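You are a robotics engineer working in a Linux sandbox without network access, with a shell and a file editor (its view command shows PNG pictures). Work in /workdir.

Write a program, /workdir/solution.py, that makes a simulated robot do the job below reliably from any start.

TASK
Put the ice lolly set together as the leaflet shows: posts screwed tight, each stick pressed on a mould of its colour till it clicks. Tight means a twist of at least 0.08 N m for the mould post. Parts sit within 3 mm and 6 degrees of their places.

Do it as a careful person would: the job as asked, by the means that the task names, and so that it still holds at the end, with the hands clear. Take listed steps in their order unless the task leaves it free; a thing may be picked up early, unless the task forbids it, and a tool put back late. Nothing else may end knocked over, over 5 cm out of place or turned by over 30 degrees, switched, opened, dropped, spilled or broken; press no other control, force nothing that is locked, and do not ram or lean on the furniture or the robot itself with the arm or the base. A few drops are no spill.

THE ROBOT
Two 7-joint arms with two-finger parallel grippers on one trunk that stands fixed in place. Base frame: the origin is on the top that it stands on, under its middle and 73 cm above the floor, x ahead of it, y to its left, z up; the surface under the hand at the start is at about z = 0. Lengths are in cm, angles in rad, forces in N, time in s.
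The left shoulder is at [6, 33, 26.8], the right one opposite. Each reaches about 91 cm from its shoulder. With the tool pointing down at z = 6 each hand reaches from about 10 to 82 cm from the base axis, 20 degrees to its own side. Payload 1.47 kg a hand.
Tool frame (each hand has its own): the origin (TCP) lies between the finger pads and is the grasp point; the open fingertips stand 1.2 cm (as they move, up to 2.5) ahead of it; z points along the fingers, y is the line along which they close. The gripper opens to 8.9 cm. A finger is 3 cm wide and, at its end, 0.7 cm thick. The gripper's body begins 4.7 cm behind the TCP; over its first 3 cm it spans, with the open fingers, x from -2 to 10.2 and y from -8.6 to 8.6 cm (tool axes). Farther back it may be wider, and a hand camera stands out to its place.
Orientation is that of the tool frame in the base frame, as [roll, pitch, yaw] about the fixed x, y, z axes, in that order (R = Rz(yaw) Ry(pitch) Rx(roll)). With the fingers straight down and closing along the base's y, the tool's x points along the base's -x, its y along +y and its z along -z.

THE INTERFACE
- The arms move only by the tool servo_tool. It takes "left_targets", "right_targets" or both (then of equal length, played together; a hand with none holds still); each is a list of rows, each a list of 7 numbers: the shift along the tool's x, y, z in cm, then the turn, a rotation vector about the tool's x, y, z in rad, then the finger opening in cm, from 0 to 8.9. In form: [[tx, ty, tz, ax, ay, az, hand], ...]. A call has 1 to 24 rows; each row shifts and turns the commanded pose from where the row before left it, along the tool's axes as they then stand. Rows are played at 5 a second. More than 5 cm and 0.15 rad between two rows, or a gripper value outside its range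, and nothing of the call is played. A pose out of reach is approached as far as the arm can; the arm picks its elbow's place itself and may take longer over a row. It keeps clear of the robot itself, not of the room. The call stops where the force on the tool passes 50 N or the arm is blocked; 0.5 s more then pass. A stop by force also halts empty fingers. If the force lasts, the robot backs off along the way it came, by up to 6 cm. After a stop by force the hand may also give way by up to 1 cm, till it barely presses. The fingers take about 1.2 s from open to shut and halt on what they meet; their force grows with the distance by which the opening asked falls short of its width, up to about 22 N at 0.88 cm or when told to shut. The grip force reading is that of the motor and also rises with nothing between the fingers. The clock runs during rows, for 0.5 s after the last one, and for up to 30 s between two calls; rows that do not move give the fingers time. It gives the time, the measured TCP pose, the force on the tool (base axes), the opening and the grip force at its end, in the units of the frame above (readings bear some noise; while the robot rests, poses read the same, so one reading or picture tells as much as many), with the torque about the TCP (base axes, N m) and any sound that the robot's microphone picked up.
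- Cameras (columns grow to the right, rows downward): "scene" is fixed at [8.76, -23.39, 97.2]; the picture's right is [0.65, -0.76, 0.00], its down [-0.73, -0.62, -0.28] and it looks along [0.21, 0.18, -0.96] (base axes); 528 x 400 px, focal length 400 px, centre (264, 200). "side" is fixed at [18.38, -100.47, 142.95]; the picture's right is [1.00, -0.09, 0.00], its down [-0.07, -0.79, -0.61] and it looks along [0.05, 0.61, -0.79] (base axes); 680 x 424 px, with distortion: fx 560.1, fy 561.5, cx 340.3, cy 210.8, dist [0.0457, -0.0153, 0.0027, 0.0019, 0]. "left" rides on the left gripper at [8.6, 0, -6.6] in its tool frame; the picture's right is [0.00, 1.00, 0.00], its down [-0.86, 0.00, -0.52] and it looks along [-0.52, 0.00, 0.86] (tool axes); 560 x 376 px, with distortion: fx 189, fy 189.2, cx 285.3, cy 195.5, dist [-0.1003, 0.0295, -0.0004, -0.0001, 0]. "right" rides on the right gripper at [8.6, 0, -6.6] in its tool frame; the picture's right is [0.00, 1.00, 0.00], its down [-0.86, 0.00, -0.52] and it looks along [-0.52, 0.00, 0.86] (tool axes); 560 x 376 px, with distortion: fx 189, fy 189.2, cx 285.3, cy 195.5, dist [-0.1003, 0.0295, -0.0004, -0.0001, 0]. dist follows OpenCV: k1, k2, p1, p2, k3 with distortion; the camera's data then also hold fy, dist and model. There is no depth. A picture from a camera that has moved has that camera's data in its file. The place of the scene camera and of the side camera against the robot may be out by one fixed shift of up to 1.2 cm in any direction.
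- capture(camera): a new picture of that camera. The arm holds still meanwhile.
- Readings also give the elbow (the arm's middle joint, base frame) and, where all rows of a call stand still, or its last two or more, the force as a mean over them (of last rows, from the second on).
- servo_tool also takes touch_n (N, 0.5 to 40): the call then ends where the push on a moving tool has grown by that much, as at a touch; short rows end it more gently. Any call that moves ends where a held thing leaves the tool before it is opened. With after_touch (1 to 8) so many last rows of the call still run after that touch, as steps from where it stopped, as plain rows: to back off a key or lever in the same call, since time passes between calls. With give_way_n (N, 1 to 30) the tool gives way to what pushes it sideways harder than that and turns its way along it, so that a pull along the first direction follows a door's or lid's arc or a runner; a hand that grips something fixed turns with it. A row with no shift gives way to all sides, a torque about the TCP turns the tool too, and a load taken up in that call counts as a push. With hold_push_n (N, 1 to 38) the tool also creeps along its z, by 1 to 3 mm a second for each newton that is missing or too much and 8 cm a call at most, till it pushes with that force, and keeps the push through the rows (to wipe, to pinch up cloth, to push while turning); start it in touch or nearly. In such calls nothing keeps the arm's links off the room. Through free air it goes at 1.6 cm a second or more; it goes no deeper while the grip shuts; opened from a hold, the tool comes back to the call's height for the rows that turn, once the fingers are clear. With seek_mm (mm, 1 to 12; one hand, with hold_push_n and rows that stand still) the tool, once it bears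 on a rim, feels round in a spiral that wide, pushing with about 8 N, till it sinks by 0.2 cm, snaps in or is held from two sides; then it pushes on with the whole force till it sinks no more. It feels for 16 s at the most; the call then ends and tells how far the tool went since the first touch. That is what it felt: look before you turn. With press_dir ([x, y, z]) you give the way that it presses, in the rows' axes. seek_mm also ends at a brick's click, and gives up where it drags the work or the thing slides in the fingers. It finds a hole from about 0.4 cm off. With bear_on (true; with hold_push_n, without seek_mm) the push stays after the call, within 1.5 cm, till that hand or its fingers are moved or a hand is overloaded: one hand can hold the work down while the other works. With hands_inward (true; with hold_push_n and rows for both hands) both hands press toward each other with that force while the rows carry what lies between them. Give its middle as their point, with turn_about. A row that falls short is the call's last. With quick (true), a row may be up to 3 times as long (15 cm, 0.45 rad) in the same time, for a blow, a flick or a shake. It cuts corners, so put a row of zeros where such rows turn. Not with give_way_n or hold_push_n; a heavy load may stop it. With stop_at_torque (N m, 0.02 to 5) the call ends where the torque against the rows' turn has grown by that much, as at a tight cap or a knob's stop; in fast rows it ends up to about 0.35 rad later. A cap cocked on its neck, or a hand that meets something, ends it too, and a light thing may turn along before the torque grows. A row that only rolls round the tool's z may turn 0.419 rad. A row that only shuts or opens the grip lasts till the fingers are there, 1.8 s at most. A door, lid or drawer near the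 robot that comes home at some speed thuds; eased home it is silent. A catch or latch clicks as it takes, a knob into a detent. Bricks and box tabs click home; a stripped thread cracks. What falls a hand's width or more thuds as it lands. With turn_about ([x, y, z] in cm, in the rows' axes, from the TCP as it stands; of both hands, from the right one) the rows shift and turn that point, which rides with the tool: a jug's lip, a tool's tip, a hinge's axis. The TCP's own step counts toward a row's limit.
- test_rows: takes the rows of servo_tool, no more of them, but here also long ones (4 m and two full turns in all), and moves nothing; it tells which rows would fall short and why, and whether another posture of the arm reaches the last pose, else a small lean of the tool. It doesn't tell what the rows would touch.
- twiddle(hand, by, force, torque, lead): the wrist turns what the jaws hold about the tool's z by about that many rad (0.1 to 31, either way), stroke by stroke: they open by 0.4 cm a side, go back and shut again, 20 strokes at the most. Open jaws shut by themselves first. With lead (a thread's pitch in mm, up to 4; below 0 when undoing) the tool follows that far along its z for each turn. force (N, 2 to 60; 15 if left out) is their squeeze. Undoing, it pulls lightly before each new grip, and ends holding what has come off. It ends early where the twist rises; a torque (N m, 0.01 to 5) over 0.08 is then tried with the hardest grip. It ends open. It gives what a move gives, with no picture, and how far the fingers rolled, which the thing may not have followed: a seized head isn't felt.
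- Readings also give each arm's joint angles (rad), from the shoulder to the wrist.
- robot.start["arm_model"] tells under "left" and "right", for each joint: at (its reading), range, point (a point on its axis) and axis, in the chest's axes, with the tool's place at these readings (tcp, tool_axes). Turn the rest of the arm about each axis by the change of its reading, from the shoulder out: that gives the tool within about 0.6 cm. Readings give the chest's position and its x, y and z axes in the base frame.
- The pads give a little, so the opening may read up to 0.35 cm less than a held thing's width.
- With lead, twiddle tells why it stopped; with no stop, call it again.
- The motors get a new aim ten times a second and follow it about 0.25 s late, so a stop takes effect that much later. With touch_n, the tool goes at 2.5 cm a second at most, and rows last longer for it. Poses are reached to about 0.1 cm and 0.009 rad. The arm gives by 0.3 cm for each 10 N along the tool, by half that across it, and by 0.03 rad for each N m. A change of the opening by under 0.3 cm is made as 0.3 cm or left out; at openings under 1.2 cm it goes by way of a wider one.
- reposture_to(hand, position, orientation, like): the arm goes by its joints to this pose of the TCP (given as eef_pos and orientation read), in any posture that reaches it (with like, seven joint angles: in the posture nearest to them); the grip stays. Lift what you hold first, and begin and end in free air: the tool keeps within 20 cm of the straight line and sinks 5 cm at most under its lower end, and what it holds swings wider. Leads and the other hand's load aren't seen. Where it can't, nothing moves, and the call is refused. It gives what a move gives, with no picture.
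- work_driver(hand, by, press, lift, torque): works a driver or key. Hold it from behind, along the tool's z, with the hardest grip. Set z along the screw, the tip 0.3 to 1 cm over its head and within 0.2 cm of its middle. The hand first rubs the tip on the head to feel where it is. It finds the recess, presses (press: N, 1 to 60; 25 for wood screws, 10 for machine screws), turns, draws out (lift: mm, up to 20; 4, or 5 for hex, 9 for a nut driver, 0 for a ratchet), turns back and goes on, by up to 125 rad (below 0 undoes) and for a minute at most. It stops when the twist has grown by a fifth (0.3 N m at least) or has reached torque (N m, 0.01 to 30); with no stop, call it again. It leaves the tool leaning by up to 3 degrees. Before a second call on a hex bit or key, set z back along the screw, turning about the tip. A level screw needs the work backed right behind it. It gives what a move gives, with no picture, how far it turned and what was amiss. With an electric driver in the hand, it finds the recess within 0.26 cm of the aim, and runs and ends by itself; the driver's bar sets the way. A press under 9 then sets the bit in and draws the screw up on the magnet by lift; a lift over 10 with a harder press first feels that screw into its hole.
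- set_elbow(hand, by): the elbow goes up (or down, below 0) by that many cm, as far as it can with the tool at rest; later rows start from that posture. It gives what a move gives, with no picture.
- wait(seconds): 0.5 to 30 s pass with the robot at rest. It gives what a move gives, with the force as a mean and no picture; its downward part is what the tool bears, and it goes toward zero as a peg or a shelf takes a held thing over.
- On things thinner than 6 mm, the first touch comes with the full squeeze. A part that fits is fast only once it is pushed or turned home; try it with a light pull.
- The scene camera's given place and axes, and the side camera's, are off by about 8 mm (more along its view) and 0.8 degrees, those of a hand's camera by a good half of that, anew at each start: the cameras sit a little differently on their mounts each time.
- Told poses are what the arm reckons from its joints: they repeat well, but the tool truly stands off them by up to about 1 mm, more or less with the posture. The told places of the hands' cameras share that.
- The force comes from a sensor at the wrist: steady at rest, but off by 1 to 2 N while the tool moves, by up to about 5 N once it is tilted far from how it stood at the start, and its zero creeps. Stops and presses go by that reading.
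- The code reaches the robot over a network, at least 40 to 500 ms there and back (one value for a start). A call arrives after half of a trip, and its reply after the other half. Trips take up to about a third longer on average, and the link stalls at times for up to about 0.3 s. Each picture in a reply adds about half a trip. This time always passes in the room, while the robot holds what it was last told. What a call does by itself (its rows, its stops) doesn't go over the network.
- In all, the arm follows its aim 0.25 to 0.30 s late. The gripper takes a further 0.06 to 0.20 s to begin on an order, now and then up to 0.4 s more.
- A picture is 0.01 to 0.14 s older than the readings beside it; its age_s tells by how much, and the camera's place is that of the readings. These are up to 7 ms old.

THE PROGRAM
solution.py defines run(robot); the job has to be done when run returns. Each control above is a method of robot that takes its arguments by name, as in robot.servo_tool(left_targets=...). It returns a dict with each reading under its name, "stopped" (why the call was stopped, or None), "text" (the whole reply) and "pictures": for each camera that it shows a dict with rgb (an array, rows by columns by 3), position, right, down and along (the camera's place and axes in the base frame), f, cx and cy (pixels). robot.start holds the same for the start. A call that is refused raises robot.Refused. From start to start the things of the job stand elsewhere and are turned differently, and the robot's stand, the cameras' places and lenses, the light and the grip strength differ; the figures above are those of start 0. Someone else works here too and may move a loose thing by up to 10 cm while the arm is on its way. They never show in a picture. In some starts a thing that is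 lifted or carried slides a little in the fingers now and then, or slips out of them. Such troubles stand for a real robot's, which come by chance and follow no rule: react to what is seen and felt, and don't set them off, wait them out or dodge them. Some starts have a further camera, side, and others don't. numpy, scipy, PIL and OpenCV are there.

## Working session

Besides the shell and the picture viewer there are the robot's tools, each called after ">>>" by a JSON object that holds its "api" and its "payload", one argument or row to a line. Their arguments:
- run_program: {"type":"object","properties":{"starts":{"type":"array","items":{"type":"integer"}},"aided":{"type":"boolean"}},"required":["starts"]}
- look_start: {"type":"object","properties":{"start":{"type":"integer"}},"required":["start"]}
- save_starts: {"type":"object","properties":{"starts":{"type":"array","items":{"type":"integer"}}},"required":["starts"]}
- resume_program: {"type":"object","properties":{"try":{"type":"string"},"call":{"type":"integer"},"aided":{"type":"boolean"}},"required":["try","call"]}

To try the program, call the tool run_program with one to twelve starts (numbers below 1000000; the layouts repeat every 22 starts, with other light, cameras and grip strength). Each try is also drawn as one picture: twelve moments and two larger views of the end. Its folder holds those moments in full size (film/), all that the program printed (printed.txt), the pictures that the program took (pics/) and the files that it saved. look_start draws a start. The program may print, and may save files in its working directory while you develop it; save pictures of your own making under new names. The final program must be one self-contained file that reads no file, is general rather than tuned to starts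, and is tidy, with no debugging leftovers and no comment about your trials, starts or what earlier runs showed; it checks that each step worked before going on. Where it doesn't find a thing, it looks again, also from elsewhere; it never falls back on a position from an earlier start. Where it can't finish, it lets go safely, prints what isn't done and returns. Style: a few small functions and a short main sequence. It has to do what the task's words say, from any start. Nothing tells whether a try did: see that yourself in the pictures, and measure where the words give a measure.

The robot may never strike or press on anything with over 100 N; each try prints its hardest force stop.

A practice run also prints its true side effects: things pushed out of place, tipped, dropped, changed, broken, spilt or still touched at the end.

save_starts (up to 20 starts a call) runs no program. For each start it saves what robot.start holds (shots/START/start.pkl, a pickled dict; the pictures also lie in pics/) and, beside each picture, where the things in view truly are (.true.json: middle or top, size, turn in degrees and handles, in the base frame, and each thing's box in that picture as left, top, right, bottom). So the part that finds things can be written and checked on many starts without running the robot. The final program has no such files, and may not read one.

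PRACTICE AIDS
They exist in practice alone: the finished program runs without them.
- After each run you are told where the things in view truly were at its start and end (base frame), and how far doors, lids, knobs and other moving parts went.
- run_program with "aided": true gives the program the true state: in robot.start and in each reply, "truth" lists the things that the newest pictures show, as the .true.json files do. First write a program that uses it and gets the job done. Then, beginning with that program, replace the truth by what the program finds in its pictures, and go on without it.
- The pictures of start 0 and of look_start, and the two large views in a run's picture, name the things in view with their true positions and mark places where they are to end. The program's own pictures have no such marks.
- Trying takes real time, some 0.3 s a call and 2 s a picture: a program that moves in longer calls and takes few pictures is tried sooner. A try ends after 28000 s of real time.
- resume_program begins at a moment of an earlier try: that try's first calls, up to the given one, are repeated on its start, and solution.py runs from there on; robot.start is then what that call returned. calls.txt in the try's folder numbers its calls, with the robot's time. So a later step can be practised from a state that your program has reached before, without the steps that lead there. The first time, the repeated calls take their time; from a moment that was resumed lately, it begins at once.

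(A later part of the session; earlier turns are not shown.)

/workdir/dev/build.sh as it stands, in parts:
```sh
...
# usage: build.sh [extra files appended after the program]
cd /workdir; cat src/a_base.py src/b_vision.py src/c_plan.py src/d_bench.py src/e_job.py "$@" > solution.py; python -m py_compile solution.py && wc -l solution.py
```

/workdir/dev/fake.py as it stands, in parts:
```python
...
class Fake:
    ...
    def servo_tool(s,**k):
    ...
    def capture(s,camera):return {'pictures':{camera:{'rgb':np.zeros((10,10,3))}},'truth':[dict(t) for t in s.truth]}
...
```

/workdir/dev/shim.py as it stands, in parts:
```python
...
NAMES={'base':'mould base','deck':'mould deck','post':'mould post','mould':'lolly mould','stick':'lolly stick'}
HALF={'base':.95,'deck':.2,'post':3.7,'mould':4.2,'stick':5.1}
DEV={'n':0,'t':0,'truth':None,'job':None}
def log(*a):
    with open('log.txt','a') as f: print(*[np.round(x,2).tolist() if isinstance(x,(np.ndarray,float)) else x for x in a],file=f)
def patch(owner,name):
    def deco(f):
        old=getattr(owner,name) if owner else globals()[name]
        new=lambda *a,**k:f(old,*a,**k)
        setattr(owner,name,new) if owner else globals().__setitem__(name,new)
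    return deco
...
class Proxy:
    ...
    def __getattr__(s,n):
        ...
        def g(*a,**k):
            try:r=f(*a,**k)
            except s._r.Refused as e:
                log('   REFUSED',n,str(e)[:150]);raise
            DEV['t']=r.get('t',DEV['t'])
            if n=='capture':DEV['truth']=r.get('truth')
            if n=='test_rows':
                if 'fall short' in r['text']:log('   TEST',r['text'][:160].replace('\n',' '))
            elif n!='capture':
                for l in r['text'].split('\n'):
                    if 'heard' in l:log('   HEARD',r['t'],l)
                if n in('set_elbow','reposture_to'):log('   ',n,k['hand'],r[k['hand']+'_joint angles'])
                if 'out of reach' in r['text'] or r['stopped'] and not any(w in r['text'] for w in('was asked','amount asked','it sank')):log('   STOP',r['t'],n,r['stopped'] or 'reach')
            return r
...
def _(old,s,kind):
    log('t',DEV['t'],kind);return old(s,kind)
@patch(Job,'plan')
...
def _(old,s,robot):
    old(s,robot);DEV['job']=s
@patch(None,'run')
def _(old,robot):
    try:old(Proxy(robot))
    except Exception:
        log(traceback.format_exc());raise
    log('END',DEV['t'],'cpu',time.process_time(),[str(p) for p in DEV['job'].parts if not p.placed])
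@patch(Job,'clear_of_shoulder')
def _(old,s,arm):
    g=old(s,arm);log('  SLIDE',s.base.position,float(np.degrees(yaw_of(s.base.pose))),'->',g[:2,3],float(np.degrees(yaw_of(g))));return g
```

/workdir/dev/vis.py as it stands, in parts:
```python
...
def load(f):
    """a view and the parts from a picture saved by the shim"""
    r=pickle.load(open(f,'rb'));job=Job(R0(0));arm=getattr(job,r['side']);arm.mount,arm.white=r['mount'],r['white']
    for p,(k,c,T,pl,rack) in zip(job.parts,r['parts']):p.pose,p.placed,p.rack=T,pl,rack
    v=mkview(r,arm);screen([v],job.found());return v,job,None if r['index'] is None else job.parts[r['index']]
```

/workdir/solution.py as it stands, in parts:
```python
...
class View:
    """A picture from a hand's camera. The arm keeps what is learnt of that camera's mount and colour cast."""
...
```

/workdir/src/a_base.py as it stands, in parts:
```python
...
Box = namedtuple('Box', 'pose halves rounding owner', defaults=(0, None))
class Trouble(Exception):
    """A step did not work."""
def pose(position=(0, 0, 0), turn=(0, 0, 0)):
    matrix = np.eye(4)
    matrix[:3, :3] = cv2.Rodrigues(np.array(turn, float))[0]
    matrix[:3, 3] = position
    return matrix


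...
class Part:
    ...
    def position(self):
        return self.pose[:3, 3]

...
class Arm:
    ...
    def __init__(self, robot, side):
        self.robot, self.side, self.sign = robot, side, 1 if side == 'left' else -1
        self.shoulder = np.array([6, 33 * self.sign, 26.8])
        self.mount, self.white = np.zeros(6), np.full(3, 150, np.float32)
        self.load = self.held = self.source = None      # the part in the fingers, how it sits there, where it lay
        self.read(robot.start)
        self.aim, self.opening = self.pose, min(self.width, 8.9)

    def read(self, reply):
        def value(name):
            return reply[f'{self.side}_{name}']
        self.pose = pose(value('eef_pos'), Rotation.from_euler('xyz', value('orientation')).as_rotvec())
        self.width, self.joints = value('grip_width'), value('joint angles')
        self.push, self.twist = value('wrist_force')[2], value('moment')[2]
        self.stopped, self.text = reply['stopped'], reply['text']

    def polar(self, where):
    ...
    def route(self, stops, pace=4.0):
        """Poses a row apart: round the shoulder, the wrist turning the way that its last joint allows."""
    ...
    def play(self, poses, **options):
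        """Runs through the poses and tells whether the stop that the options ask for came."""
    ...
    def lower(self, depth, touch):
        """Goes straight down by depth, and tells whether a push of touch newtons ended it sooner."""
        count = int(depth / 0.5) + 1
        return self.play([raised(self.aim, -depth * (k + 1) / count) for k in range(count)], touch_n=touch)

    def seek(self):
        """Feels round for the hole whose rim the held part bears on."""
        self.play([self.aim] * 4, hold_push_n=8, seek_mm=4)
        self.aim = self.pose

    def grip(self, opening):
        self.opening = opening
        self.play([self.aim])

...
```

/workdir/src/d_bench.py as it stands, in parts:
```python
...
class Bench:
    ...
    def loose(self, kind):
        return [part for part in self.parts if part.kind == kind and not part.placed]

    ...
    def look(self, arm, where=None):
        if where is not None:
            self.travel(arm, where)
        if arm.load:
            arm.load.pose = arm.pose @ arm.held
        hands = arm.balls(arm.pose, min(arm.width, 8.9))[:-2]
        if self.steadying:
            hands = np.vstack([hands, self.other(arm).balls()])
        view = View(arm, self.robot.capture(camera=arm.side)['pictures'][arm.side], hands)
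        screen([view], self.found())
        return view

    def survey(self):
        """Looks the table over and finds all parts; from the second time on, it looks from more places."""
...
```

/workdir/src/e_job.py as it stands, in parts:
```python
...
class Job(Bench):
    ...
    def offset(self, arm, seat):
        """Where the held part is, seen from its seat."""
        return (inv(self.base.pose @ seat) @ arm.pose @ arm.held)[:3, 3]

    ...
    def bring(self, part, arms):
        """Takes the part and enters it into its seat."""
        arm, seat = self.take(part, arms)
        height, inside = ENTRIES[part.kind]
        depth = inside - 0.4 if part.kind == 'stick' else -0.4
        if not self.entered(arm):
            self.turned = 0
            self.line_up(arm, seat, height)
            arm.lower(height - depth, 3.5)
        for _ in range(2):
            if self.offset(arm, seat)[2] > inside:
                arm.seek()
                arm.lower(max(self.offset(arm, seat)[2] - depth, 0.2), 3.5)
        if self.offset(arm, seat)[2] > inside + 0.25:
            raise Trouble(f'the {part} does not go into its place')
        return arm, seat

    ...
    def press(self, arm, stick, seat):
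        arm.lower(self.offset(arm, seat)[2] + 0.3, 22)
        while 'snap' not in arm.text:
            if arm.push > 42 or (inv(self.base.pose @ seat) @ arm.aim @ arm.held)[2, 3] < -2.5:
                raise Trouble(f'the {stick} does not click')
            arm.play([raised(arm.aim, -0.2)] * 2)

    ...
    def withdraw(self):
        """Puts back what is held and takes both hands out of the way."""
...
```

>>> {"api": "resume_program", "payload": {
  "try": "030_start44",
  "call": 305,
  "aided": true
}}

```text
start 44: the program ran to its end; ended at 472 s after 5 calls; force stops 0; side effects: lolly deck is still touched; lolly stick4 is still touched; picture: runs/032_start44/film.png
truly, at the start (base frame, cm): mould base middle [27.8, -0.9, 1.0], turned -95.0 degrees; mould deck middle [42.8, -1.5, 2.2], turned -88.0 degrees; lolly mould middle [23.6, 18.7, 4.8], turned -85.0 degrees; lolly mould middle [28.8, 28.2, 4.8], turned -85.0 degrees; lolly mould middle [22.8, 27.7, 4.8], turned -85.0 degrees; lolly mould middle [35.5, 19.7, 4.8], turned -85.0 degrees; lolly mould middle [34.8, 28.7, 4.8], turned -85.0 degrees; lolly mould middle [29.6, 19.2, 4.8], turned -85.0 degrees; mould post middle [41.3, 19.8, 3.7], turned 81.0 degrees; mould post middle [36.2, -17.5, 3.7], turned 120.0 degrees; lolly stick middle [30.4, -24.1, 5.9], turned -86.0 degrees; lolly stick middle [25.1, -33.6, 5.9], turned -86.0 degrees; lolly stick middle [31.0, -33.1, 5.9], turned -86.0 degrees; lolly stick middle [18.4, -25.0, 5.9], turned -86.0 degrees; lolly stick middle [19.1, -34.0, 5.9], turned -86.0 degrees; lolly stick middle [24.4, -24.6, 5.9], turned -86.0 degrees
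truly, at the end (base frame, cm): mould base middle [28.9, -1.1, 1.0], turned -88.0 degrees; mould deck middle [28.9, -1.2, 7.2], turned -88.0 degrees; lolly mould middle [31.3, 4.4, 5.6], turned -88.0 degrees; lolly mould middle [26.1, 4.3, 5.7], turned -88.0 degrees; lolly mould middle [31.4, -1.2, 5.6], turned -89.0 degrees; lolly mould middle [26.2, -1.3, 5.7], turned -89.0 degrees; lolly mould middle [26.3, -6.8, 5.7], turned -89.0 degrees; lolly mould middle [31.6, -6.7, 5.6], turned -88.0 degrees; mould post middle [28.6, 8.8, 4.5], turned 45.0 degrees; mould post middle [29.1, -11.0, 4.5], turned 125.0 degrees; lolly stick middle [30.4, -24.1, 5.9], turned -86.0 degrees; lolly stick middle [25.1, -33.6, 5.9], turned -86.0 degrees; lolly stick middle [31.0, -33.1, 5.9], turned -86.0 degrees; lolly stick middle [18.4, -25.0, 5.9], turned -86.0 degrees; lolly stick middle [32.0, -6.5, 9.8], turned -88.0 degrees; lolly stick middle [24.4, -24.6, 5.9], turned -86.0 degrees
t: 468.2
left_eef_pos: [28.54, 8.96, 9.4]
left_orientation: [-3.129, 0.901, 1.597]
left_wrist_force: [-0.7, 3.7, 9.3]
left_moment: [-0.22, 0.52, -0.1]
left_grip_width: 8.92
left_finger_force: 0.7
left_joint angles: [0.394, -0.269, 0.051, 2.934, 1.607, 0.794, 0.634]
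left_elbow: [3.39, 33.8, 56.39]
right_eef_pos: [32.22, -6.56, 13.78]
right_orientation: [-3.123, 0.171, 0.028]
right_wrist_force: [-3.1, -3.6, 18.5]
right_moment: [0.0, 0.05, 0.01]
right_grip_width: 1.61
right_finger_force: 28.1
right_joint angles: [-0.284, -0.195, 0.991, 2.412, 0.34, 0.991, 0.454]
right_elbow: [4.51, -28.0, 56.09]
right joints allow a turn about the tool's z of: [3.142, -3.491]
chest position: [-0.01, -0.01, 26.81]
chest axes: [[1.0, 0.0, 0.0003], [0.0, 1.0, 0.0], [-0.0003, 0.0, 1.0]]
head pan, tilt: [-0.038, 1.079]
start [32.22, -6.55, 13.78] F [-2.8, -3.5, 18.6] M [0.0, 0.04, 0.0] w 1.61 L [-0.7, 4.1, 9.2] [] 
      lolly stick [31.9, -6.5, 9.8] yaw -88.0 tilt 1 
      lolly mould [31.6, -6.7, 5.6] yaw -88.0 tilt 2 
      mould deck [28.9, -1.2, 7.2] yaw -88.0 tilt 1
same [32.22, -6.55, 13.78] F [-2.6, -3.3, 18.4] M [-0.01, 0.02, 0.01] w 1.61 L [-0.9, 3.9, 9.3] [] 
      lolly stick [32.0, -6.5, 9.8] yaw -88.0 tilt 1 
      lolly mould [31.6, -6.7, 5.6] yaw -88.0 tilt 2 
      mould deck [28.9, -1.2, 7.2] yaw -88.0 tilt 1
```

```bash
cd /workdir && for d in $(ls -d runs/0* | sort -V); do n=$(wc -l < $d/calls.txt 2>/dev/null); g=$(cat $d/printed.txt $d/log.txt 2>/dev/null | grep -i -E "left the tool|thud" | head -2 | cut -c1-140); [ "${n:-0}" -gt 250 -o -n "$g" ] && echo "$(basename $d) calls $n $g"; done | awk '{if (NF>3) print; else c++} END {print c, "long runs without"}'; python3 - <<'EOF'
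import pickle
s=pickle.load(open('/workdir/shots/0/start.pkl','rb'))
for j in s['arm_model']['right']['joints'] if isinstance(s['arm_model']['right'],dict) and 'joints' in s['arm_model']['right'] else s['arm_model']['right']: print(j)
EOF
grep -h "fit regard" runs/02[6-9]_*/log.txt runs/030_*/log.txt | awk '$7>0.25' | wc -l; for d in runs/02[6-9]_* runs/030_*; do echo -n "$(basename $d):$(grep 'fit regard' $d/log.txt | awk '$7>0.25' | wc -l) "; done
```

```text
004_start0 calls 40 left move [28.66  8.96  9.02] -> [28.65  8.99 17.69] ang err [-0.001 -0.002  0.004] w 0.0 f [-0.2 -0.2  0. ] m [ 0.04 -0.03  0.01] t 27.1 st
029_start29 calls 203    STOP 180.7 servo_tool stopped in row 12 (right hand): the held thing left the tool; the commanded pose is now the measured one
   TROUBLE 180.7 the right arm was halted: stopped in row 12 (right hand): the held thing left the tool; the commanded pose is now the measu
36 long runs without
at
range
point
axis
slides
tcp
tool_axes
32
026_start23:0 026_start34:0 027_start24:0 027_start29:0 027_start30:0 027_start32:0 027_start33:1 027_start34:0 027_start35:0 027_start38:0 027_start39:1 027_start42:0 028_start0:0 029_start29:0 029_start30:2 029_start34:0 029_start35:1 029_start38:1 029_start42:5 030_start44:1 030_start47:1 030_start48:5 030_start49:3 030_start50:1 030_start53:3 030_start58:0 030_start59:2 030_start62:4 030_start63:1 030_start65:0 grep: runs/028_start0/log.txt: No such file or directory
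```

```bash
cd /workdir && python3 - <<'EOF'
import re
def sub(f,a,b):
    s=open(f).read();assert s.count(a)==1,(f,a,s.count(a));open(f,'w').write(s.replace(a,b))
A,D,E='src/a_base.py','src/d_bench.py','src/e_job.py'
sub(A,"""        self.load = self.held = self.source = None      # the part in the fingers, how it sits there, where it lay
""","""        self.load = self.held = self.source = None      # the part in the fingers, how it sits there, where it lay
        self.clicks = 0
""")
sub(A,"""        self.push, self.twist = value('wrist_force')[2], value('moment')[2]
        self.stopped, self.text = reply['stopped'], reply['text']
""","""        self.push, self.stopped, self.text = value('wrist_force')[2], reply['stopped'], reply['text']
        self.clicks += 'snap' in self.text
""")
sub(A,"""        self.play([self.aim] * 4, hold_push_n=8, seek_mm=4)
        self.aim = self.pose
""","""        self.read(self.robot.servo_tool(**{self.side + '_targets': self.rows([self.aim] * 4)}, hold_push_n=8,
                                        seek_mm=4, press_dir=(-self.aim[2, :3]).tolist()))
        self.aim = self.pose
""")
sub(D,"""        view = View(arm, self.robot.capture(camera=arm.side)['pictures'][arm.side], hands)
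""","""        arm.read(reply := self.robot.capture(camera=arm.side))
        view = View(arm, reply['pictures'][arm.side], hands)
""")
sub(E,"""            self.turned = 0
""","""            self.turned = self.left.clicks = self.right.clicks = 0
""")
sub(E,"""        arm.lower(self.offset(arm, seat)[2] + 0.3, 22)
        while 'snap' not in arm.text:
""","""        \"\"\"Pushes the stick down, harder and harder, till it has clicked.\"\"\"
        arm.lower(max(self.offset(arm, seat)[2], 0) + 0.3, 6)
        if self.offset(arm, seat)[2] > 0.3 and not arm.clicks:      # its plug stands on the mould's rim
            arm.seek()
        while not (self.left.clicks or self.right.clicks):
""")
s=open('dev/shim.py').read()
s=s.replace("DEV['t']=r.get('t',DEV['t'])","DEV['t']=r.get('t',DEV['t']);DEV['calls']+=n!='test_rows'").replace("DEV={'n':0,","DEV={'calls':0,'n':0,")
s=s.replace("""            elif n!='capture':
""","""            else:
""")
s=s.replace("""    log('t',DEV['t'],kind);return old(s,kind)""","""    log('t',DEV['t'],kind,'call',DEV['calls'])
    keep=lambda o:{k:v for k,v in o.__dict__.items() if k not in('robot','arms','left','right','sights')}
    P=lambda p:None if p is None else s.parts.index(p)
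    st=keep(s);st['parts']=[dict(p.__dict__) for p in s.parts];st['pending']=s.pending and (P(s.pending[0]),s.pending[1])
    for k in('furniture','neighbour'):st[k]=[tuple(b) for b in st[k]]
    del st['base'],st['deck']
    pickle.dump((st,[keep(a)|{'load':None} for a in s.arms]),open(f"state_{DEV['calls']}.pkl",'wb'))
    return old(s,kind)""")
s=s.replace("""    old(s,robot);DEV['job']=s
""","""    old(s,robot);DEV['job']=s
    if 'STATE' in globals():
        import base64
        st,arms=pickle.loads(base64.b64decode(STATE))
        for p,d in zip(s.parts,st.pop('parts')):p.__dict__.update(d)
        for k in('furniture','neighbour'):st[k]=[Box(*b) for b in st[k]]
        st['pending']=st['pending'] and (s.parts[st['pending'][0]],st['pending'][1])
        s.__dict__.update(st);s.lost=False;s.slide_base=lambda:None
        for a,d in zip(s.arms,arms):a.__dict__.update(d)
""")
s+="""
# forced drops, for practice
DEV['carry']=0
@patch(Bench,'travel')
def _(old,s,arm,goal):
    if arm.load and 'line_up' in [f.name for f in traceback.extract_stack()] and norm((goal-arm.aim)[:2,3])>6:
        DEV['carry']+=1;share=globals().get('DROPS',{}).get(DEV['carry'])
        if share is not None:
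            def move(*stops):
                del arm.move
                way=arm.route(stops);n=max(2,int(share*len(way)));arm.play(way[:max(n-4,1)])
                rows=arm.rows(way[max(n-4,1):n+2])
                for r in rows[2:]:r[6]=arm.width+.8
                arm.read(s.robot.servo_tool(**{arm.side+'_targets':rows}));arm.aim=arm.pose;log('   DROP',str(arm.load),arm.pose[:3,3])
                arm.grip(0);raise Trouble('the held thing left the tool')
            arm.move=move
    old(s,arm,goal)
"""
open('dev/shim.py','w').write(s)
EOF
cat > dev/resume.sh <<'EOF'
#!/bin/bash
# dev/resume.sh <run folder> <call> [python lines]: builds solution.py with that saved state
cd /workdir
python3 - "$@" <<'PY'
import sys,base64
open('dev/extra.py','w').write('\n'+(f"STATE={base64.b64encode(open(f'runs/{sys.argv[1]}/state_{sys.argv[2]}.pkl','rb').read())!r}\n" if sys.argv[1]!='-' else '')+'\n'.join(sys.argv[3:])+'\n')
PY
dev/build.sh dev/shim.py dev/extra.py
EOF
chmod +x dev/resume.sh; cat dev/build.sh; grep -c test_rows runs/030_start44/calls.txt; dev/resume.sh - - "DROPS={4:.45,7:.6,11:.5,14:.65}"; tail -3 solution.py
```

```text
#!/bin/bash
# usage: build.sh [extra files appended after the program]
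cd /workdir; cat src/a_base.py src/b_vision.py src/c_plan.py src/d_bench.py src/e_job.py "$@" > solution.py; python -m py_compile solution.py && wc -l solution.py
56
1221 solution.py
    old(s,arm,goal)

DROPS={4:.45,7:.6,11:.5,14:.65}
```

```bash
cd /workdir && sed -i "s/DEV\['calls'\]+=n!='test_rows'/DEV['calls']+=1/" dev/shim.py && cat > dev/droplab.py <<'EOF'

# ==== drop statistics
DEV['dropped']=[];DROPS={}
@patch(Job,'mount')
def _(old,s,kind):
    rng=DEV.setdefault('rng',np.random.default_rng(int(abs(s.base.position[1])*1000)))
    KIND='mould' if DEV.setdefault('kind',int(abs(s.robot.start['left_eef_pos'][0])*100)%2) else 'stick'
    KIND=globals().get('FORCE',KIND)
    if kind=='stick' and KIND=='mould':raise SystemExit
    take=s.take
    def hooked(part,arms):
        r=take(part,arms);last=sum(p.colour==part.colour for p in s.loose(kind))==1
        if kind==KIND and part.colour not in DEV['dropped'] and (last or rng.random()<.5):
            DROPS[DEV['carry']+1]=rng.uniform(.25,.95);DEV['dropped'].append(part.colour)
        return r
    s.take=hooked
    try:old(s,kind)
    except Trouble as t:
        if 'left the tool' not in str(t):raise
        part=s.pending[0];s.withdraw();fa=s.find_all;s.find_all=lambda v:None;n=DEV['n'];s.survey();s.find_all=fa
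        r=s.robot.capture(camera='scene')
        ts=[t for t in r['truth'] if t['name']==NAMES[kind]]
        log('DROPPED',str(part),'pics',n,[(t['centre'],t['yaw'],t['tilt']) for t in ts if t['tilt']>8 or min(abs(t['centre'][2]-z) for z in((4.8,5.6) if kind=='mould' else(5.9,9.3)))>.2])
        part.placed=True;part.pose=pose((90,90,0))
    finally:del s.take
@patch(None,'run')
def _(old,robot):
    try:old(robot)
    except SystemExit:pass
@patch(Bench,'built')
def _(old,s):return [p for p in old(s) if p.pose is None or p.position[0]<70]
EOF
echo "FORCE='mould'" > dev/extra.py; dev/build.sh dev/shim.py dev/droplab.py dev/extra.py
```

```text
1251 solution.py
```

>>> {"api": "run_program", "payload": {
  "starts": [45,46,54,55],
  "aided": true
}}

```text
start 45: the program crashed; ended at 21 s after 8 calls; force stops 0; side effects: none; picture: runs/033_start45/film.png
truly, at the start (base frame, cm): mould base middle [29.6, -0.7, 1.0], turned -88.0 degrees; mould deck middle [43.0, -1.0, 2.2], turned -90.0 degrees; lolly mould middle [15.8, 18.5, 4.8], turned -93.0 degrees; lolly mould middle [22.3, 27.2, 4.8], turned -93.0 degrees; lolly mould middle [16.3, 27.5, 4.8], turned -93.0 degrees; lolly mould middle [27.8, 17.8, 4.8], turned -93.0 degrees; lolly mould middle [28.3, 26.8, 4.8], turned -93.0 degrees; lolly mould middle [21.8, 18.2, 4.8], turned -93.0 degrees; mould post middle [34.7, 25.7, 3.7], turned 90.0 degrees; mould post middle [43.7, -19.3, 3.7], turned 122.0 degrees; lolly stick middle [30.3, -18.5, 5.9], turned -71.0 degrees; lolly stick middle [27.6, -29.0, 5.9], turned -71.0 degrees; lolly stick middle [33.2, -27.0, 5.9], turned -71.0 degrees; lolly stick middle [18.9, -22.5, 5.9], turned -71.0 degrees; lolly stick middle [21.9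, -31.0, 5.9], turned -71.0 degrees; lolly stick middle [24.6, -20.5, 5.9], turned -71.0 degrees
truly, at the end (base frame, cm): mould base middle [29.6, -0.7, 1.0], turned -88.0 degrees; mould deck middle [43.0, -1.0, 2.2], turned -90.0 degrees; lolly mould middle [15.8, 18.5, 4.8], turned -93.0 degrees; lolly mould middle [22.3, 27.2, 4.8], turned -93.0 degrees; lolly mould middle [16.3, 27.5, 4.8], turned -93.0 degrees; lolly mould middle [27.8, 17.8, 4.8], turned -93.0 degrees; lolly mould middle [28.3, 26.8, 4.8], turned -93.0 degrees; lolly mould middle [21.8, 18.2, 4.8], turned -93.0 degrees; mould post middle [34.7, 25.7, 3.7], turned 90.0 degrees; mould post middle [43.7, -19.3, 3.7], turned 122.0 degrees; lolly stick middle [30.3, -18.5, 5.9], turned -71.0 degrees; lolly stick middle [27.6, -29.0, 5.9], turned -71.0 degrees; lolly stick middle [33.2, -27.0, 5.9], turned -71.0 degrees; lolly stick middle [18.9, -22.5, 5.9], turned -71.0 degrees; lolly stick middle [21.9, -31.0, 5.9], turned -71.0 degrees; lolly stick middle [24.6, -20.5, 5.9], turned -71.0 degrees
Traceback (most recent call last):
  File "solution.py", line 1097, in <lambda>
    new=lambda *a,**k:f(old,*a,**k)
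                      ~^^^^^^^^^^^^
  File "solution.py", line 1247, in _
    try:old(robot)
        ~~~^^^^^^^
  File "solution.py", line 1097, in <lambda>
    new=lambda *a,**k:f(old,*a,**k)
                      ~^^^^^^^^^^^^
  File "solution.py", line 1196, in _
    try:old(Proxy(robot))
        ~~~^^^^^^^^^^^^^^
  File "solution.py", line 1075, in run
    job.attempt(job.slide_base)
    ~~~~~~~~~~~^^^^^^^^^^^^^^^^
  File "solution.py", line 1064, in attempt
    self.survey()
    ~~~~~~~~~~~^^
  File "solution.py", line 1097, in <lambda>
    new=lambda *a,**k:f(old,*a,**k)
                      ~^^^^^^^^^^^^
  File "solution.py", line 1138, in _
    t=time.process_time();old(s);log('survey',DEV['t'],'cpu',time.process_time()-t,'pic',DEV['n'])
                          ~~~^^^
  File "solution.py", line 662, in survey
    views += [self.look(arm, tool_pose((x, y, z), 0)) for y in ys for x, z in stations]
              ~~~~~~~~~^^^^^^^^^^^^^^^^^^^^^^^^^^^^^^
  File "solution.py", line 1097, in <lambda>
    new=lambda *a,**k:f(old,*a,**k)
                      ~^^^^^^^^^^^^
  File "solution.py", line 1131, in _
    v=old(s,arm,where);tag=[f.name for f in traceback.extract_stack() if f.name not in('_','<lambda>','<listcomp>')][-1]
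  File "solution.py", line 650, in look
    arm.read(reply := self.robot.capture(camera=arm.side))
    ~~~~~~~~^^^^^^^^^^^^^^^^^^^^^^^^^^^^^^^^^^^^^^^^^^^^^^
  File "solution.py", line 163, in read
    self.pose = pose(value('eef_pos'), Rotation.from_euler('xyz', value('orientation')).as_rotvec())
                     ~~~~~^^^^^^^^^^^
  File "solution.py", line 162, in value
    return reply[f'{self.side}_{name}']
           ~~~~~^^^^^^^^^^^^^^^^^^^^^^^
KeyError: 'left_eef_pos'

start 46: the program crashed; ended at 23 s after 8 calls; force stops 0; side effects: none; picture: runs/033_start46/film.png
truly, at the start (base frame, cm): mould base middle [22.7, -0.8, 1.0], turned -87.0 degrees; mould deck middle [39.0, -1.4, 2.2], turned -102.0 degrees; lolly mould middle [24.0, 23.2, 4.8], turned -97.0 degrees; lolly mould middle [31.0, 31.4, 4.8], turned -97.0 degrees; lolly mould middle [25.0, 32.2, 4.8], turned -97.0 degrees; lolly mould middle [35.9, 21.8, 4.8], turned -97.0 degrees; lolly mould middle [37.0, 30.7, 4.8], turned -97.0 degrees; lolly mould middle [29.9, 22.5, 4.8], turned -97.0 degrees; mould post middle [42.2, 15.1, 3.7], turned 124.0 degrees; mould post middle [47.3, -19.0, 3.7], turned 70.0 degrees; lolly stick middle [34.5, -22.0, 5.9], turned -103.0 degrees; lolly stick middle [26.6, -29.3, 5.9], turned -103.0 degrees; lolly stick middle [32.4, -30.7, 5.9], turned -103.0 degrees; lolly stick middle [22.9, -19.2, 5.9], turned -103.0 degrees; lolly stick middle [20.8, -27.9, 5.9], turned -103.0 degrees; lolly stick middle [28.7, -20.6, 5.9], turned -103.0 degrees
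truly, at the end (base frame, cm): mould base middle [22.7, -0.8, 1.0], turned -87.0 degrees; mould deck middle [39.0, -1.4, 2.2], turned -102.0 degrees; lolly mould middle [24.0, 23.2, 4.8], turned -97.0 degrees; lolly mould middle [31.0, 31.4, 4.8], turned -97.0 degrees; lolly mould middle [25.0, 32.2, 4.8], turned -97.0 degrees; lolly mould middle [35.9, 21.8, 4.8], turned -97.0 degrees; lolly mould middle [37.0, 30.7, 4.8], turned -97.0 degrees; lolly mould middle [29.9, 22.5, 4.8], turned -97.0 degrees; mould post middle [42.2, 15.1, 3.7], turned 124.0 degrees; mould post middle [47.3, -19.0, 3.7], turned 70.0 degrees; lolly stick middle [34.5, -22.0, 5.9], turned -103.0 degrees; lolly stick middle [26.6, -29.3, 5.9], turned -103.0 degrees; lolly stick middle [32.4, -30.7, 5.9], turned -103.0 degrees; lolly stick middle [22.9, -19.2, 5.9], turned -103.0 degrees; lolly stick middle [20.8, -27.9, 5.9], turned -103.0 degrees; lolly stick middle [28.7, -20.6, 5.9], turned -103.0 degrees
Traceback (most recent call last):
  File "solution.py", line 1097, in <lambda>
    new=lambda *a,**k:f(old,*a,**k)
                      ~^^^^^^^^^^^^
  File "solution.py", line 1247, in _
    try:old(robot)
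        ~~~^^^^^^^
  File "solution.py", line 1097, in <lambda>
    new=lambda *a,**k:f(old,*a,**k)
                      ~^^^^^^^^^^^^
  File "solution.py", line 1196, in _
    try:old(Proxy(robot))
        ~~~^^^^^^^^^^^^^^
  File "solution.py", line 1075, in run
    job.attempt(job.slide_base)
    ~~~~~~~~~~~^^^^^^^^^^^^^^^^
  File "solution.py", line 1064, in attempt
    self.survey()
    ~~~~~~~~~~~^^
  File "solution.py", line 1097, in <lambda>
    new=lambda *a,**k:f(old,*a,**k)
                      ~^^^^^^^^^^^^
  File "solution.py", line 1138, in _
    t=time.process_time();old(s);log('survey',DEV['t'],'cpu',time.process_time()-t,'pic',DEV['n'])
                          ~~~^^^
  File "solution.py", line 662, in survey
    views += [self.look(arm, tool_pose((x, y, z), 0)) for y in ys for x, z in stations]
              ~~~~~~~~~^^^^^^^^^^^^^^^^^^^^^^^^^^^^^^
  File "solution.py", line 1097, in <lambda>
    new=lambda *a,**k:f(old,*a,**k)
                      ~^^^^^^^^^^^^
  File "solution.py", line 1131, in _
    v=old(s,arm,where);tag=[f.name for f in traceback.extract_stack() if f.name not in('_','<lambda>','<listcomp>')][-1]
  File "solution.py", line 650, in look
    arm.read(reply := self.robot.capture(camera=arm.side))
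    ~~~~~~~~^^^^^^^^^^^^^^^^^^^^^^^^^^^^^^^^^^^^^^^^^^^^^^
  File "solution.py", line 163, in read
    self.pose = pose(value('eef_pos'), Rotation.from_euler('xyz', value('orientation')).as_rotvec())
                     ~~~~~^^^^^^^^^^^
  File "solution.py", line 162, in value
    return reply[f'{self.side}_{name}']
           ~~~~~^^^^^^^^^^^^^^^^^^^^^^^
KeyError: 'left_eef_pos'

start 54: the program crashed; ended at 18 s after 8 calls; force stops 0; side effects: none; picture: runs/033_start54/film.png
truly, at the start (base frame, cm): mould base middle [22.5, -35.3, 1.0], turned -94.0 degrees; mould deck middle [37.3, -36.0, 2.2], turned -87.0 degrees; lolly mould middle [15.7, -16.1, 4.8], turned -87.0 degrees; lolly mould middle [21.3, -6.9, 4.8], turned -87.0 degrees; lolly mould middle [15.3, -7.1, 4.8], turned -87.0 degrees; lolly mould middle [27.7, -15.6, 4.8], turned -87.0 degrees; lolly mould middle [27.3, -6.6, 4.8], turned -87.0 degrees; lolly mould middle [21.7, -15.9, 4.8], turned -87.0 degrees; mould post middle [39.5, -15.7, 3.7], turned 108.0 degrees; mould post middle [35.6, -56.0, 3.7], turned 92.0 degrees; lolly stick middle [17.1, -55.3, 5.9], turned -98.0 degrees; lolly stick middle [9.9, -63.4, 5.9], turned -98.0 degrees; lolly stick middle [15.9, -64.2, 5.9], turned -98.0 degrees; lolly stick middle [5.2, -53.7, 5.9], turned -98.0 degrees; lolly stick middle [4.0, -62.6, 5.9], turned -98.0 degrees; lolly stick middle [11.1, -54.5, 5.9], turned -98.0 degrees
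truly, at the end (base frame, cm): mould base middle [22.5, -35.3, 1.0], turned -94.0 degrees; mould deck middle [37.3, -36.0, 2.2], turned -87.0 degrees; lolly mould middle [15.7, -16.1, 4.8], turned -87.0 degrees; lolly mould middle [21.3, -6.9, 4.8], turned -87.0 degrees; lolly mould middle [15.3, -7.1, 4.8], turned -87.0 degrees; lolly mould middle [27.7, -15.6, 4.8], turned -87.0 degrees; lolly mould middle [27.3, -6.6, 4.8], turned -87.0 degrees; lolly mould middle [21.7, -15.9, 4.8], turned -87.0 degrees; mould post middle [39.5, -15.7, 3.7], turned 108.0 degrees; mould post middle [35.6, -56.0, 3.7], turned 92.0 degrees; lolly stick middle [17.1, -55.3, 5.9], turned -98.0 degrees; lolly stick middle [9.9, -63.4, 5.9], turned -98.0 degrees; lolly stick middle [15.9, -64.2, 5.9], turned -98.0 degrees; lolly stick middle [5.2, -53.7, 5.9], turned -98.0 degrees; lolly stick middle [4.0, -62.6, 5.9], turned -98.0 degrees; lolly stick middle [11.1, -54.5, 5.9], turned -98.0 degrees
Traceback (most recent call last):
  File "solution.py", line 1097, in <lambda>
    new=lambda *a,**k:f(old,*a,**k)
                      ~^^^^^^^^^^^^
  File "solution.py", line 1247, in _
    try:old(robot)
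        ~~~^^^^^^^
  File "solution.py", line 1097, in <lambda>
    new=lambda *a,**k:f(old,*a,**k)
                      ~^^^^^^^^^^^^
  File "solution.py", line 1196, in _
    try:old(Proxy(robot))
        ~~~^^^^^^^^^^^^^^
  File "solution.py", line 1075, in run
    job.attempt(job.slide_base)
    ~~~~~~~~~~~^^^^^^^^^^^^^^^^
  File "solution.py", line 1064, in attempt
    self.survey()
    ~~~~~~~~~~~^^
  File "solution.py", line 1097, in <lambda>
    new=lambda *a,**k:f(old,*a,**k)
                      ~^^^^^^^^^^^^
  File "solution.py", line 1138, in _
    t=time.process_time();old(s);log('survey',DEV['t'],'cpu',time.process_time()-t,'pic',DEV['n'])
                          ~~~^^^
  File "solution.py", line 662, in survey
    views += [self.look(arm, tool_pose((x, y, z), 0)) for y in ys for x, z in stations]
              ~~~~~~~~~^^^^^^^^^^^^^^^^^^^^^^^^^^^^^^
  File "solution.py", line 1097, in <lambda>
    new=lambda *a,**k:f(old,*a,**k)
                      ~^^^^^^^^^^^^
  File "solution.py", line 1131, in _
    v=old(s,arm,where);tag=[f.name for f in traceback.extract_stack() if f.name not in('_','<lambda>','<listcomp>')][-1]
  File "solution.py", line 650, in look
    arm.read(reply := self.robot.capture(camera=arm.side))
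    ~~~~~~~~^^^^^^^^^^^^^^^^^^^^^^^^^^^^^^^^^^^^^^^^^^^^^^
  File "solution.py", line 163, in read
    self.pose = pose(value('eef_pos'), Rotation.from_euler('xyz', value('orientation')).as_rotvec())
                     ~~~~~^^^^^^^^^^^
  File "solution.py", line 162, in value
    return reply[f'{self.side}_{name}']
           ~~~~~^^^^^^^^^^^^^^^^^^^^^^^
KeyError: 'left_eef_pos'

start 55: the program crashed; ended at 19 s after 8 calls; force stops 0; side effects: none; picture: runs/033_start55/film.png
truly, at the start (base frame, cm): mould base middle [22.1, -0.4, 1.0], turned -89.0 degrees; mould deck middle [41.3, -2.5, 2.2], turned -79.0 degrees; lolly mould middle [23.4, 19.2, 4.8], turned -99.0 degrees; lolly mould middle [30.7, 27.2, 4.8], turned -99.0 degrees; lolly mould middle [24.8, 28.1, 4.8], turned -99.0 degrees; lolly mould middle [35.2, 17.4, 4.8], turned -99.0 degrees; lolly mould middle [36.6, 26.3, 4.8], turned -99.0 degrees; lolly mould middle [29.3, 18.3, 4.8], turned -99.0 degrees; mould post middle [47.4, 13.4, 3.7], turned 79.0 degrees; mould post middle [42.1, -20.0, 3.7], turned 121.0 degrees; lolly stick middle [32.6, -21.8, 5.9], turned -79.0 degrees; lolly stick middle [28.5, -31.7, 5.9], turned -79.0 degrees; lolly stick middle [34.4, -30.6, 5.9], turned -79.0 degrees; lolly stick middle [20.9, -24.0, 5.9], turned -79.0 degrees; lolly stick middle [22.6, -32.9, 5.9], turned -79.0 degrees; lolly stick middle [26.8, -22.9, 5.9], turned -79.0 degrees
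truly, at the end (base frame, cm): mould base middle [22.1, -0.4, 1.0], turned -89.0 degrees; mould deck middle [41.3, -2.5, 2.2], turned -79.0 degrees; lolly mould middle [23.4, 19.2, 4.8], turned -99.0 degrees; lolly mould middle [30.7, 27.2, 4.8], turned -99.0 degrees; lolly mould middle [24.8, 28.1, 4.8], turned -99.0 degrees; lolly mould middle [35.2, 17.4, 4.8], turned -99.0 degrees; lolly mould middle [36.6, 26.3, 4.8], turned -99.0 degrees; lolly mould middle [29.3, 18.3, 4.8], turned -99.0 degrees; mould post middle [47.4, 13.4, 3.7], turned 79.0 degrees; mould post middle [42.1, -20.0, 3.7], turned 121.0 degrees; lolly stick middle [32.6, -21.8, 5.9], turned -79.0 degrees; lolly stick middle [28.5, -31.7, 5.9], turned -79.0 degrees; lolly stick middle [34.4, -30.6, 5.9], turned -79.0 degrees; lolly stick middle [20.9, -24.0, 5.9], turned -79.0 degrees; lolly stick middle [22.6, -32.9, 5.9], turned -79.0 degrees; lolly stick middle [26.8, -22.9, 5.9], turned -79.0 degrees
Traceback (most recent call last):
  File "solution.py", line 1097, in <lambda>
    new=lambda *a,**k:f(old,*a,**k)
                      ~^^^^^^^^^^^^
  File "solution.py", line 1247, in _
    try:old(robot)
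        ~~~^^^^^^^
  File "solution.py", line 1097, in <lambda>
    new=lambda *a,**k:f(old,*a,**k)
                      ~^^^^^^^^^^^^
  File "solution.py", line 1196, in _
    try:old(Proxy(robot))
        ~~~^^^^^^^^^^^^^^
  File "solution.py", line 1075, in run
    job.attempt(job.slide_base)
    ~~~~~~~~~~~^^^^^^^^^^^^^^^^
  File "solution.py", line 1064, in attempt
    self.survey()
    ~~~~~~~~~~~^^
  File "solution.py", line 1097, in <lambda>
    new=lambda *a,**k:f(old,*a,**k)
                      ~^^^^^^^^^^^^
  File "solution.py", line 1138, in _
    t=time.process_time();old(s);log('survey',DEV['t'],'cpu',time.process_time()-t,'pic',DEV['n'])
                          ~~~^^^
  File "solution.py", line 662, in survey
    views += [self.look(arm, tool_pose((x, y, z), 0)) for y in ys for x, z in stations]
              ~~~~~~~~~^^^^^^^^^^^^^^^^^^^^^^^^^^^^^^
  File "solution.py", line 1097, in <lambda>
    new=lambda *a,**k:f(old,*a,**k)
                      ~^^^^^^^^^^^^
  File "solution.py", line 1131, in _
    v=old(s,arm,where);tag=[f.name for f in traceback.extract_stack() if f.name not in('_','<lambda>','<listcomp>')][-1]
  File "solution.py", line 650, in look
    arm.read(reply := self.robot.capture(camera=arm.side))
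    ~~~~~~~~^^^^^^^^^^^^^^^^^^^^^^^^^^^^^^^^^^^^^^^^^^^^^^
  File "solution.py", line 163, in read
    self.pose = pose(value('eef_pos'), Rotation.from_euler('xyz', value('orientation')).as_rotvec())
                     ~~~~~^^^^^^^^^^^
  File "solution.py", line 162, in value
    return reply[f'{self.side}_{name}']
           ~~~~~^^^^^^^^^^^^^^^^^^^^^^^
KeyError: 'left_eef_pos'
```

```bash
cd /workdir && python3 - <<'EOF'
def sub(f,a,b):
    s=open(f).read();assert s.count(a)==1,(f,a,s.count(a));open(f,'w').write(s.replace(a,b))
sub('src/d_bench.py',"""        arm.read(reply := self.robot.capture(camera=arm.side))
        view = View(arm, reply['pictures'][arm.side], hands)
""","""        view = View(arm, self.robot.capture(camera=arm.side)['pictures'][arm.side], hands)
""")
EOF
rm -rf runs/033_*/pics; dev/build.sh dev/shim.py dev/droplab.py dev/extra.py
```

```text
1250 solution.py
```

>>> {"api": "run_program", "payload": {
  "starts": [45],
  "aided": true
}}

```text
start 45: the program crashed; ended at 74 s after 35 calls; force stops 0; side effects: none; picture: runs/034_start45/film.png
truly, at the start (base frame, cm): mould base middle [29.6, -0.7, 1.0], turned -88.0 degrees; mould deck middle [43.0, -1.0, 2.2], turned -90.0 degrees; lolly mould middle [15.8, 18.5, 4.8], turned -93.0 degrees; lolly mould middle [22.3, 27.2, 4.8], turned -93.0 degrees; lolly mould middle [16.3, 27.5, 4.8], turned -93.0 degrees; lolly mould middle [27.8, 17.8, 4.8], turned -93.0 degrees; lolly mould middle [28.3, 26.8, 4.8], turned -93.0 degrees; lolly mould middle [21.8, 18.2, 4.8], turned -93.0 degrees; mould post middle [34.7, 25.7, 3.7], turned 90.0 degrees; mould post middle [43.7, -19.3, 3.7], turned 122.0 degrees; lolly stick middle [30.3, -18.5, 5.9], turned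 -71.0 degrees; lolly stick middle [27.6, -29.0, 5.9], turned -71.0 degrees; lolly stick middle [33.2, -27.0, 5.9], turned -71.0 degrees; lolly stick middle [18.9, -22.5, 5.9], turned -71.0 degrees; lolly stick middle [21.9, -31.0, 5.9], turned -71.0 degrees; lolly stick middle [24.6, -20.5, 5.9], turned -71.0 degrees
truly, at the end (base frame, cm): mould base middle [29.6, -0.7, 1.0], turned -88.0 degrees; mould deck middle [43.0, -1.0, 2.2], turned -90.0 degrees; lolly mould middle [15.8, 18.5, 4.8], turned -93.0 degrees; lolly mould middle [22.3, 27.2, 4.8], turned -93.0 degrees; lolly mould middle [16.3, 27.5, 4.8], turned -93.0 degrees; lolly mould middle [27.8, 17.8, 4.8], turned -93.0 degrees; lolly mould middle [28.3, 26.8, 4.8], turned -93.0 degrees; lolly mould middle [21.8, 18.2, 4.8], turned -93.0 degrees; mould post middle [34.7, 25.7, 3.7], turned 90.0 degrees; mould post middle [43.7, -19.3, 3.7], turned 122.0 degrees; lolly stick middle [30.3, -18.5, 5.9], turned -71.0 degrees; lolly stick middle [27.6, -29.0, 5.9], turned -71.0 degrees; lolly stick middle [33.2, -27.0, 5.9], turned -71.0 degrees; lolly stick middle [18.9, -22.5, 5.9], turned -71.0 degrees; lolly stick middle [21.9, -31.0, 5.9], turned -71.0 degrees; lolly stick middle [24.6, -20.5, 5.9], turned -71.0 degrees
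Traceback (most recent call last):
  File "solution.py", line 1096, in <lambda>
    new=lambda *a,**k:f(old,*a,**k)
                      ~^^^^^^^^^^^^
  File "solution.py", line 1246, in _
    try:old(robot)
        ~~~^^^^^^^
  File "solution.py", line 1096, in <lambda>
    new=lambda *a,**k:f(old,*a,**k)
                      ~^^^^^^^^^^^^
  File "solution.py", line 1195, in _
    try:old(Proxy(robot))
        ~~~^^^^^^^^^^^^^^
  File "solution.py", line 1077, in run
    job.attempt(job.mount, kind)
    ~~~~~~~~~~~^^^^^^^^^^^^^^^^^
  File "solution.py", line 1065, in attempt
    return step(*arguments)
  File "solution.py", line 1096, in <lambda>
    new=lambda *a,**k:f(old,*a,**k)
                      ~^^^^^^^^^^^^
  File "solution.py", line 1235, in _
    try:old(s,kind)
        ~~~^^^^^^^^
  File "solution.py", line 1096, in <lambda>
    new=lambda *a,**k:f(old,*a,**k)
                      ~^^^^^^^^^^^^
  File "solution.py", line 1153, in _
    pickle.dump((st,[keep(a)|{'load':None} for a in s.arms]),open(f"state_{DEV['calls']}.pkl",'wb'))
    ~~~~~~~~~~~^^^^^^^^^^^^^^^^^^^^^^^^^^^^^^^^^^^^^^^^^^^^^^^^^^^^^^^^^^^^^^^^^^^^^^^^^^^^^^^^^^^^^
AttributeError: Can't get local object '_.<locals>.hooked'
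```

```bash
cd /workdir && grep -E "DROP|TROUBLE|Error|END" runs/034_start45/log.txt | cut -c1-220; ls runs/034_start45 | grep state | head -20 | paste -sd' '; df -h /workdir | tail -1
```

```text
AttributeError: Can't get local object '_.<locals>.hooked'
state_35.pkl
/dev/vda        252G  4.3G   77G   6% /
```

```bash
cd /workdir && sed -i "s/if k not in('robot','arms','left','right','sights')}/if k not in('robot','arms','left','right','sights') and not callable(v)}/" dev/shim.py && dev/build.sh dev/shim.py dev/droplab.py dev/extra.py
```

```text
1250 solution.py
```

>>> {"api": "run_program", "payload": {
  "starts": [45],
  "aided": true
}}

```text
start 45: the program ran to its end; ended at 571 s after 369 calls; force stops 0; side effects: none; picture: runs/035_start45/film.png
truly, at the start (base frame, cm): mould base middle [29.6, -0.7, 1.0], turned -88.0 degrees; mould deck middle [43.0, -1.0, 2.2], turned -90.0 degrees; lolly mould middle [15.8, 18.5, 4.8], turned -93.0 degrees; lolly mould middle [22.3, 27.2, 4.8], turned -93.0 degrees; lolly mould middle [16.3, 27.5, 4.8], turned -93.0 degrees; lolly mould middle [27.8, 17.8, 4.8], turned -93.0 degrees; lolly mould middle [28.3, 26.8, 4.8], turned -93.0 degrees; lolly mould middle [21.8, 18.2, 4.8], turned -93.0 degrees; mould post middle [34.7, 25.7, 3.7], turned 90.0 degrees; mould post middle [43.7, -19.3, 3.7], turned 122.0 degrees; lolly stick middle [30.3, -18.5, 5.9], turned -71.0 degrees; lolly stick middle [27.6, -29.0, 5.9], turned -71.0 degrees; lolly stick middle [33.2, -27.0, 5.9], turned -71.0 degrees; lolly stick middle [18.9, -22.5, 5.9], turned -71.0 degrees; lolly stick middle [21.9, -31.0, 5.9], turned -71.0 degrees; lolly stick middle [24.6, -20.5, 5.9], turned -71.0 degrees
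truly, at the end (base frame, cm): mould base middle [29.9, -0.8, 1.0], turned -84.0 degrees; mould deck middle [29.9, -0.8, 7.2], turned -84.0 degrees; lolly mould middle [14.4, 9.9, 1.2], turned -73.0 degrees; lolly mould middle [31.9, 5.0, 5.6], turned -85.0 degrees; lolly mould middle [32.5, -0.6, 5.6], turned -84.0 degrees; lolly mould middle [27.7, 17.8, 4.8], turned -89.0 degrees; lolly mould middle [32.9, -6.0, 5.6], turned -84.0 degrees; lolly mould middle [21.7, 18.0, 4.8], turned -93.0 degrees; mould post middle [29.0, 9.1, 4.5], turned 59.0 degrees; mould post middle [30.9, -10.6, 4.5], turned 156.0 degrees; lolly stick middle [30.3, -18.5, 5.9], turned -71.0 degrees; lolly stick middle [27.6, -29.0, 5.9], turned -71.0 degrees; lolly stick middle [33.2, -27.0, 5.9], turned -71.0 degrees; lolly stick middle [18.9, -22.5, 5.9], turned -71.0 degrees; lolly stick middle [21.9, -31.0, 5.9], turned -71.0 degrees; lolly stick middle [24.6, -20.5, 5.9], turned -71.0 degrees
```

```bash
cd /workdir && grep -E "DROP|TROUBLE|Error|END" runs/035_start45/log.txt | cut -c1-220; ls runs/035_start45 | grep state | head -20 | paste -sd' '
```

```text
   DROP orange mould [26.62, 4.37, 18.43]
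   TROUBLE 356.2 the held thing left the tool ['line_up', 'look', 'travel', 'move']
DROPPED orange mould pics 29 [([14.4, 9.9, 1.2], -73.0, 85)]
   DROP purple mould [27.62, 8.39, 20.28]
   TROUBLE 425.7 the held thing left the tool ['line_up', 'look', 'travel', 'move']
DROPPED purple mould pics 42 [([14.4, 9.9, 1.2], -73.0, 85)]
   DROP yellow mould [28.9, 8.67, 18.68]
   TROUBLE 521.3 the held thing left the tool ['line_up', 'look', 'travel', 'move']
DROPPED yellow mould pics 58 [([14.4, 9.9, 1.2], -73.0, 85)]
state_148.pkl state_167.pkl state_188.pkl state_207.pkl state_253.pkl state_301.pkl state_323.pkl state_35.pkl state_90.pkl
```

```bash
cd /workdir && sed -i "s/for r in rows\[2:\]:r\[6\]=arm.width+.8/for r in rows[1:]:r[6]=arm.width+2/; s/arm.grip(0);raise Trouble('the held thing left the tool')/arm.opening=arm.width;arm.grip(arm.opening+.5);arm.grip(0);raise Trouble('the held thing left the tool')/" dev/shim.py && dev/build.sh dev/shim.py dev/droplab.py dev/extra.py
```

```text
1250 solution.py
```

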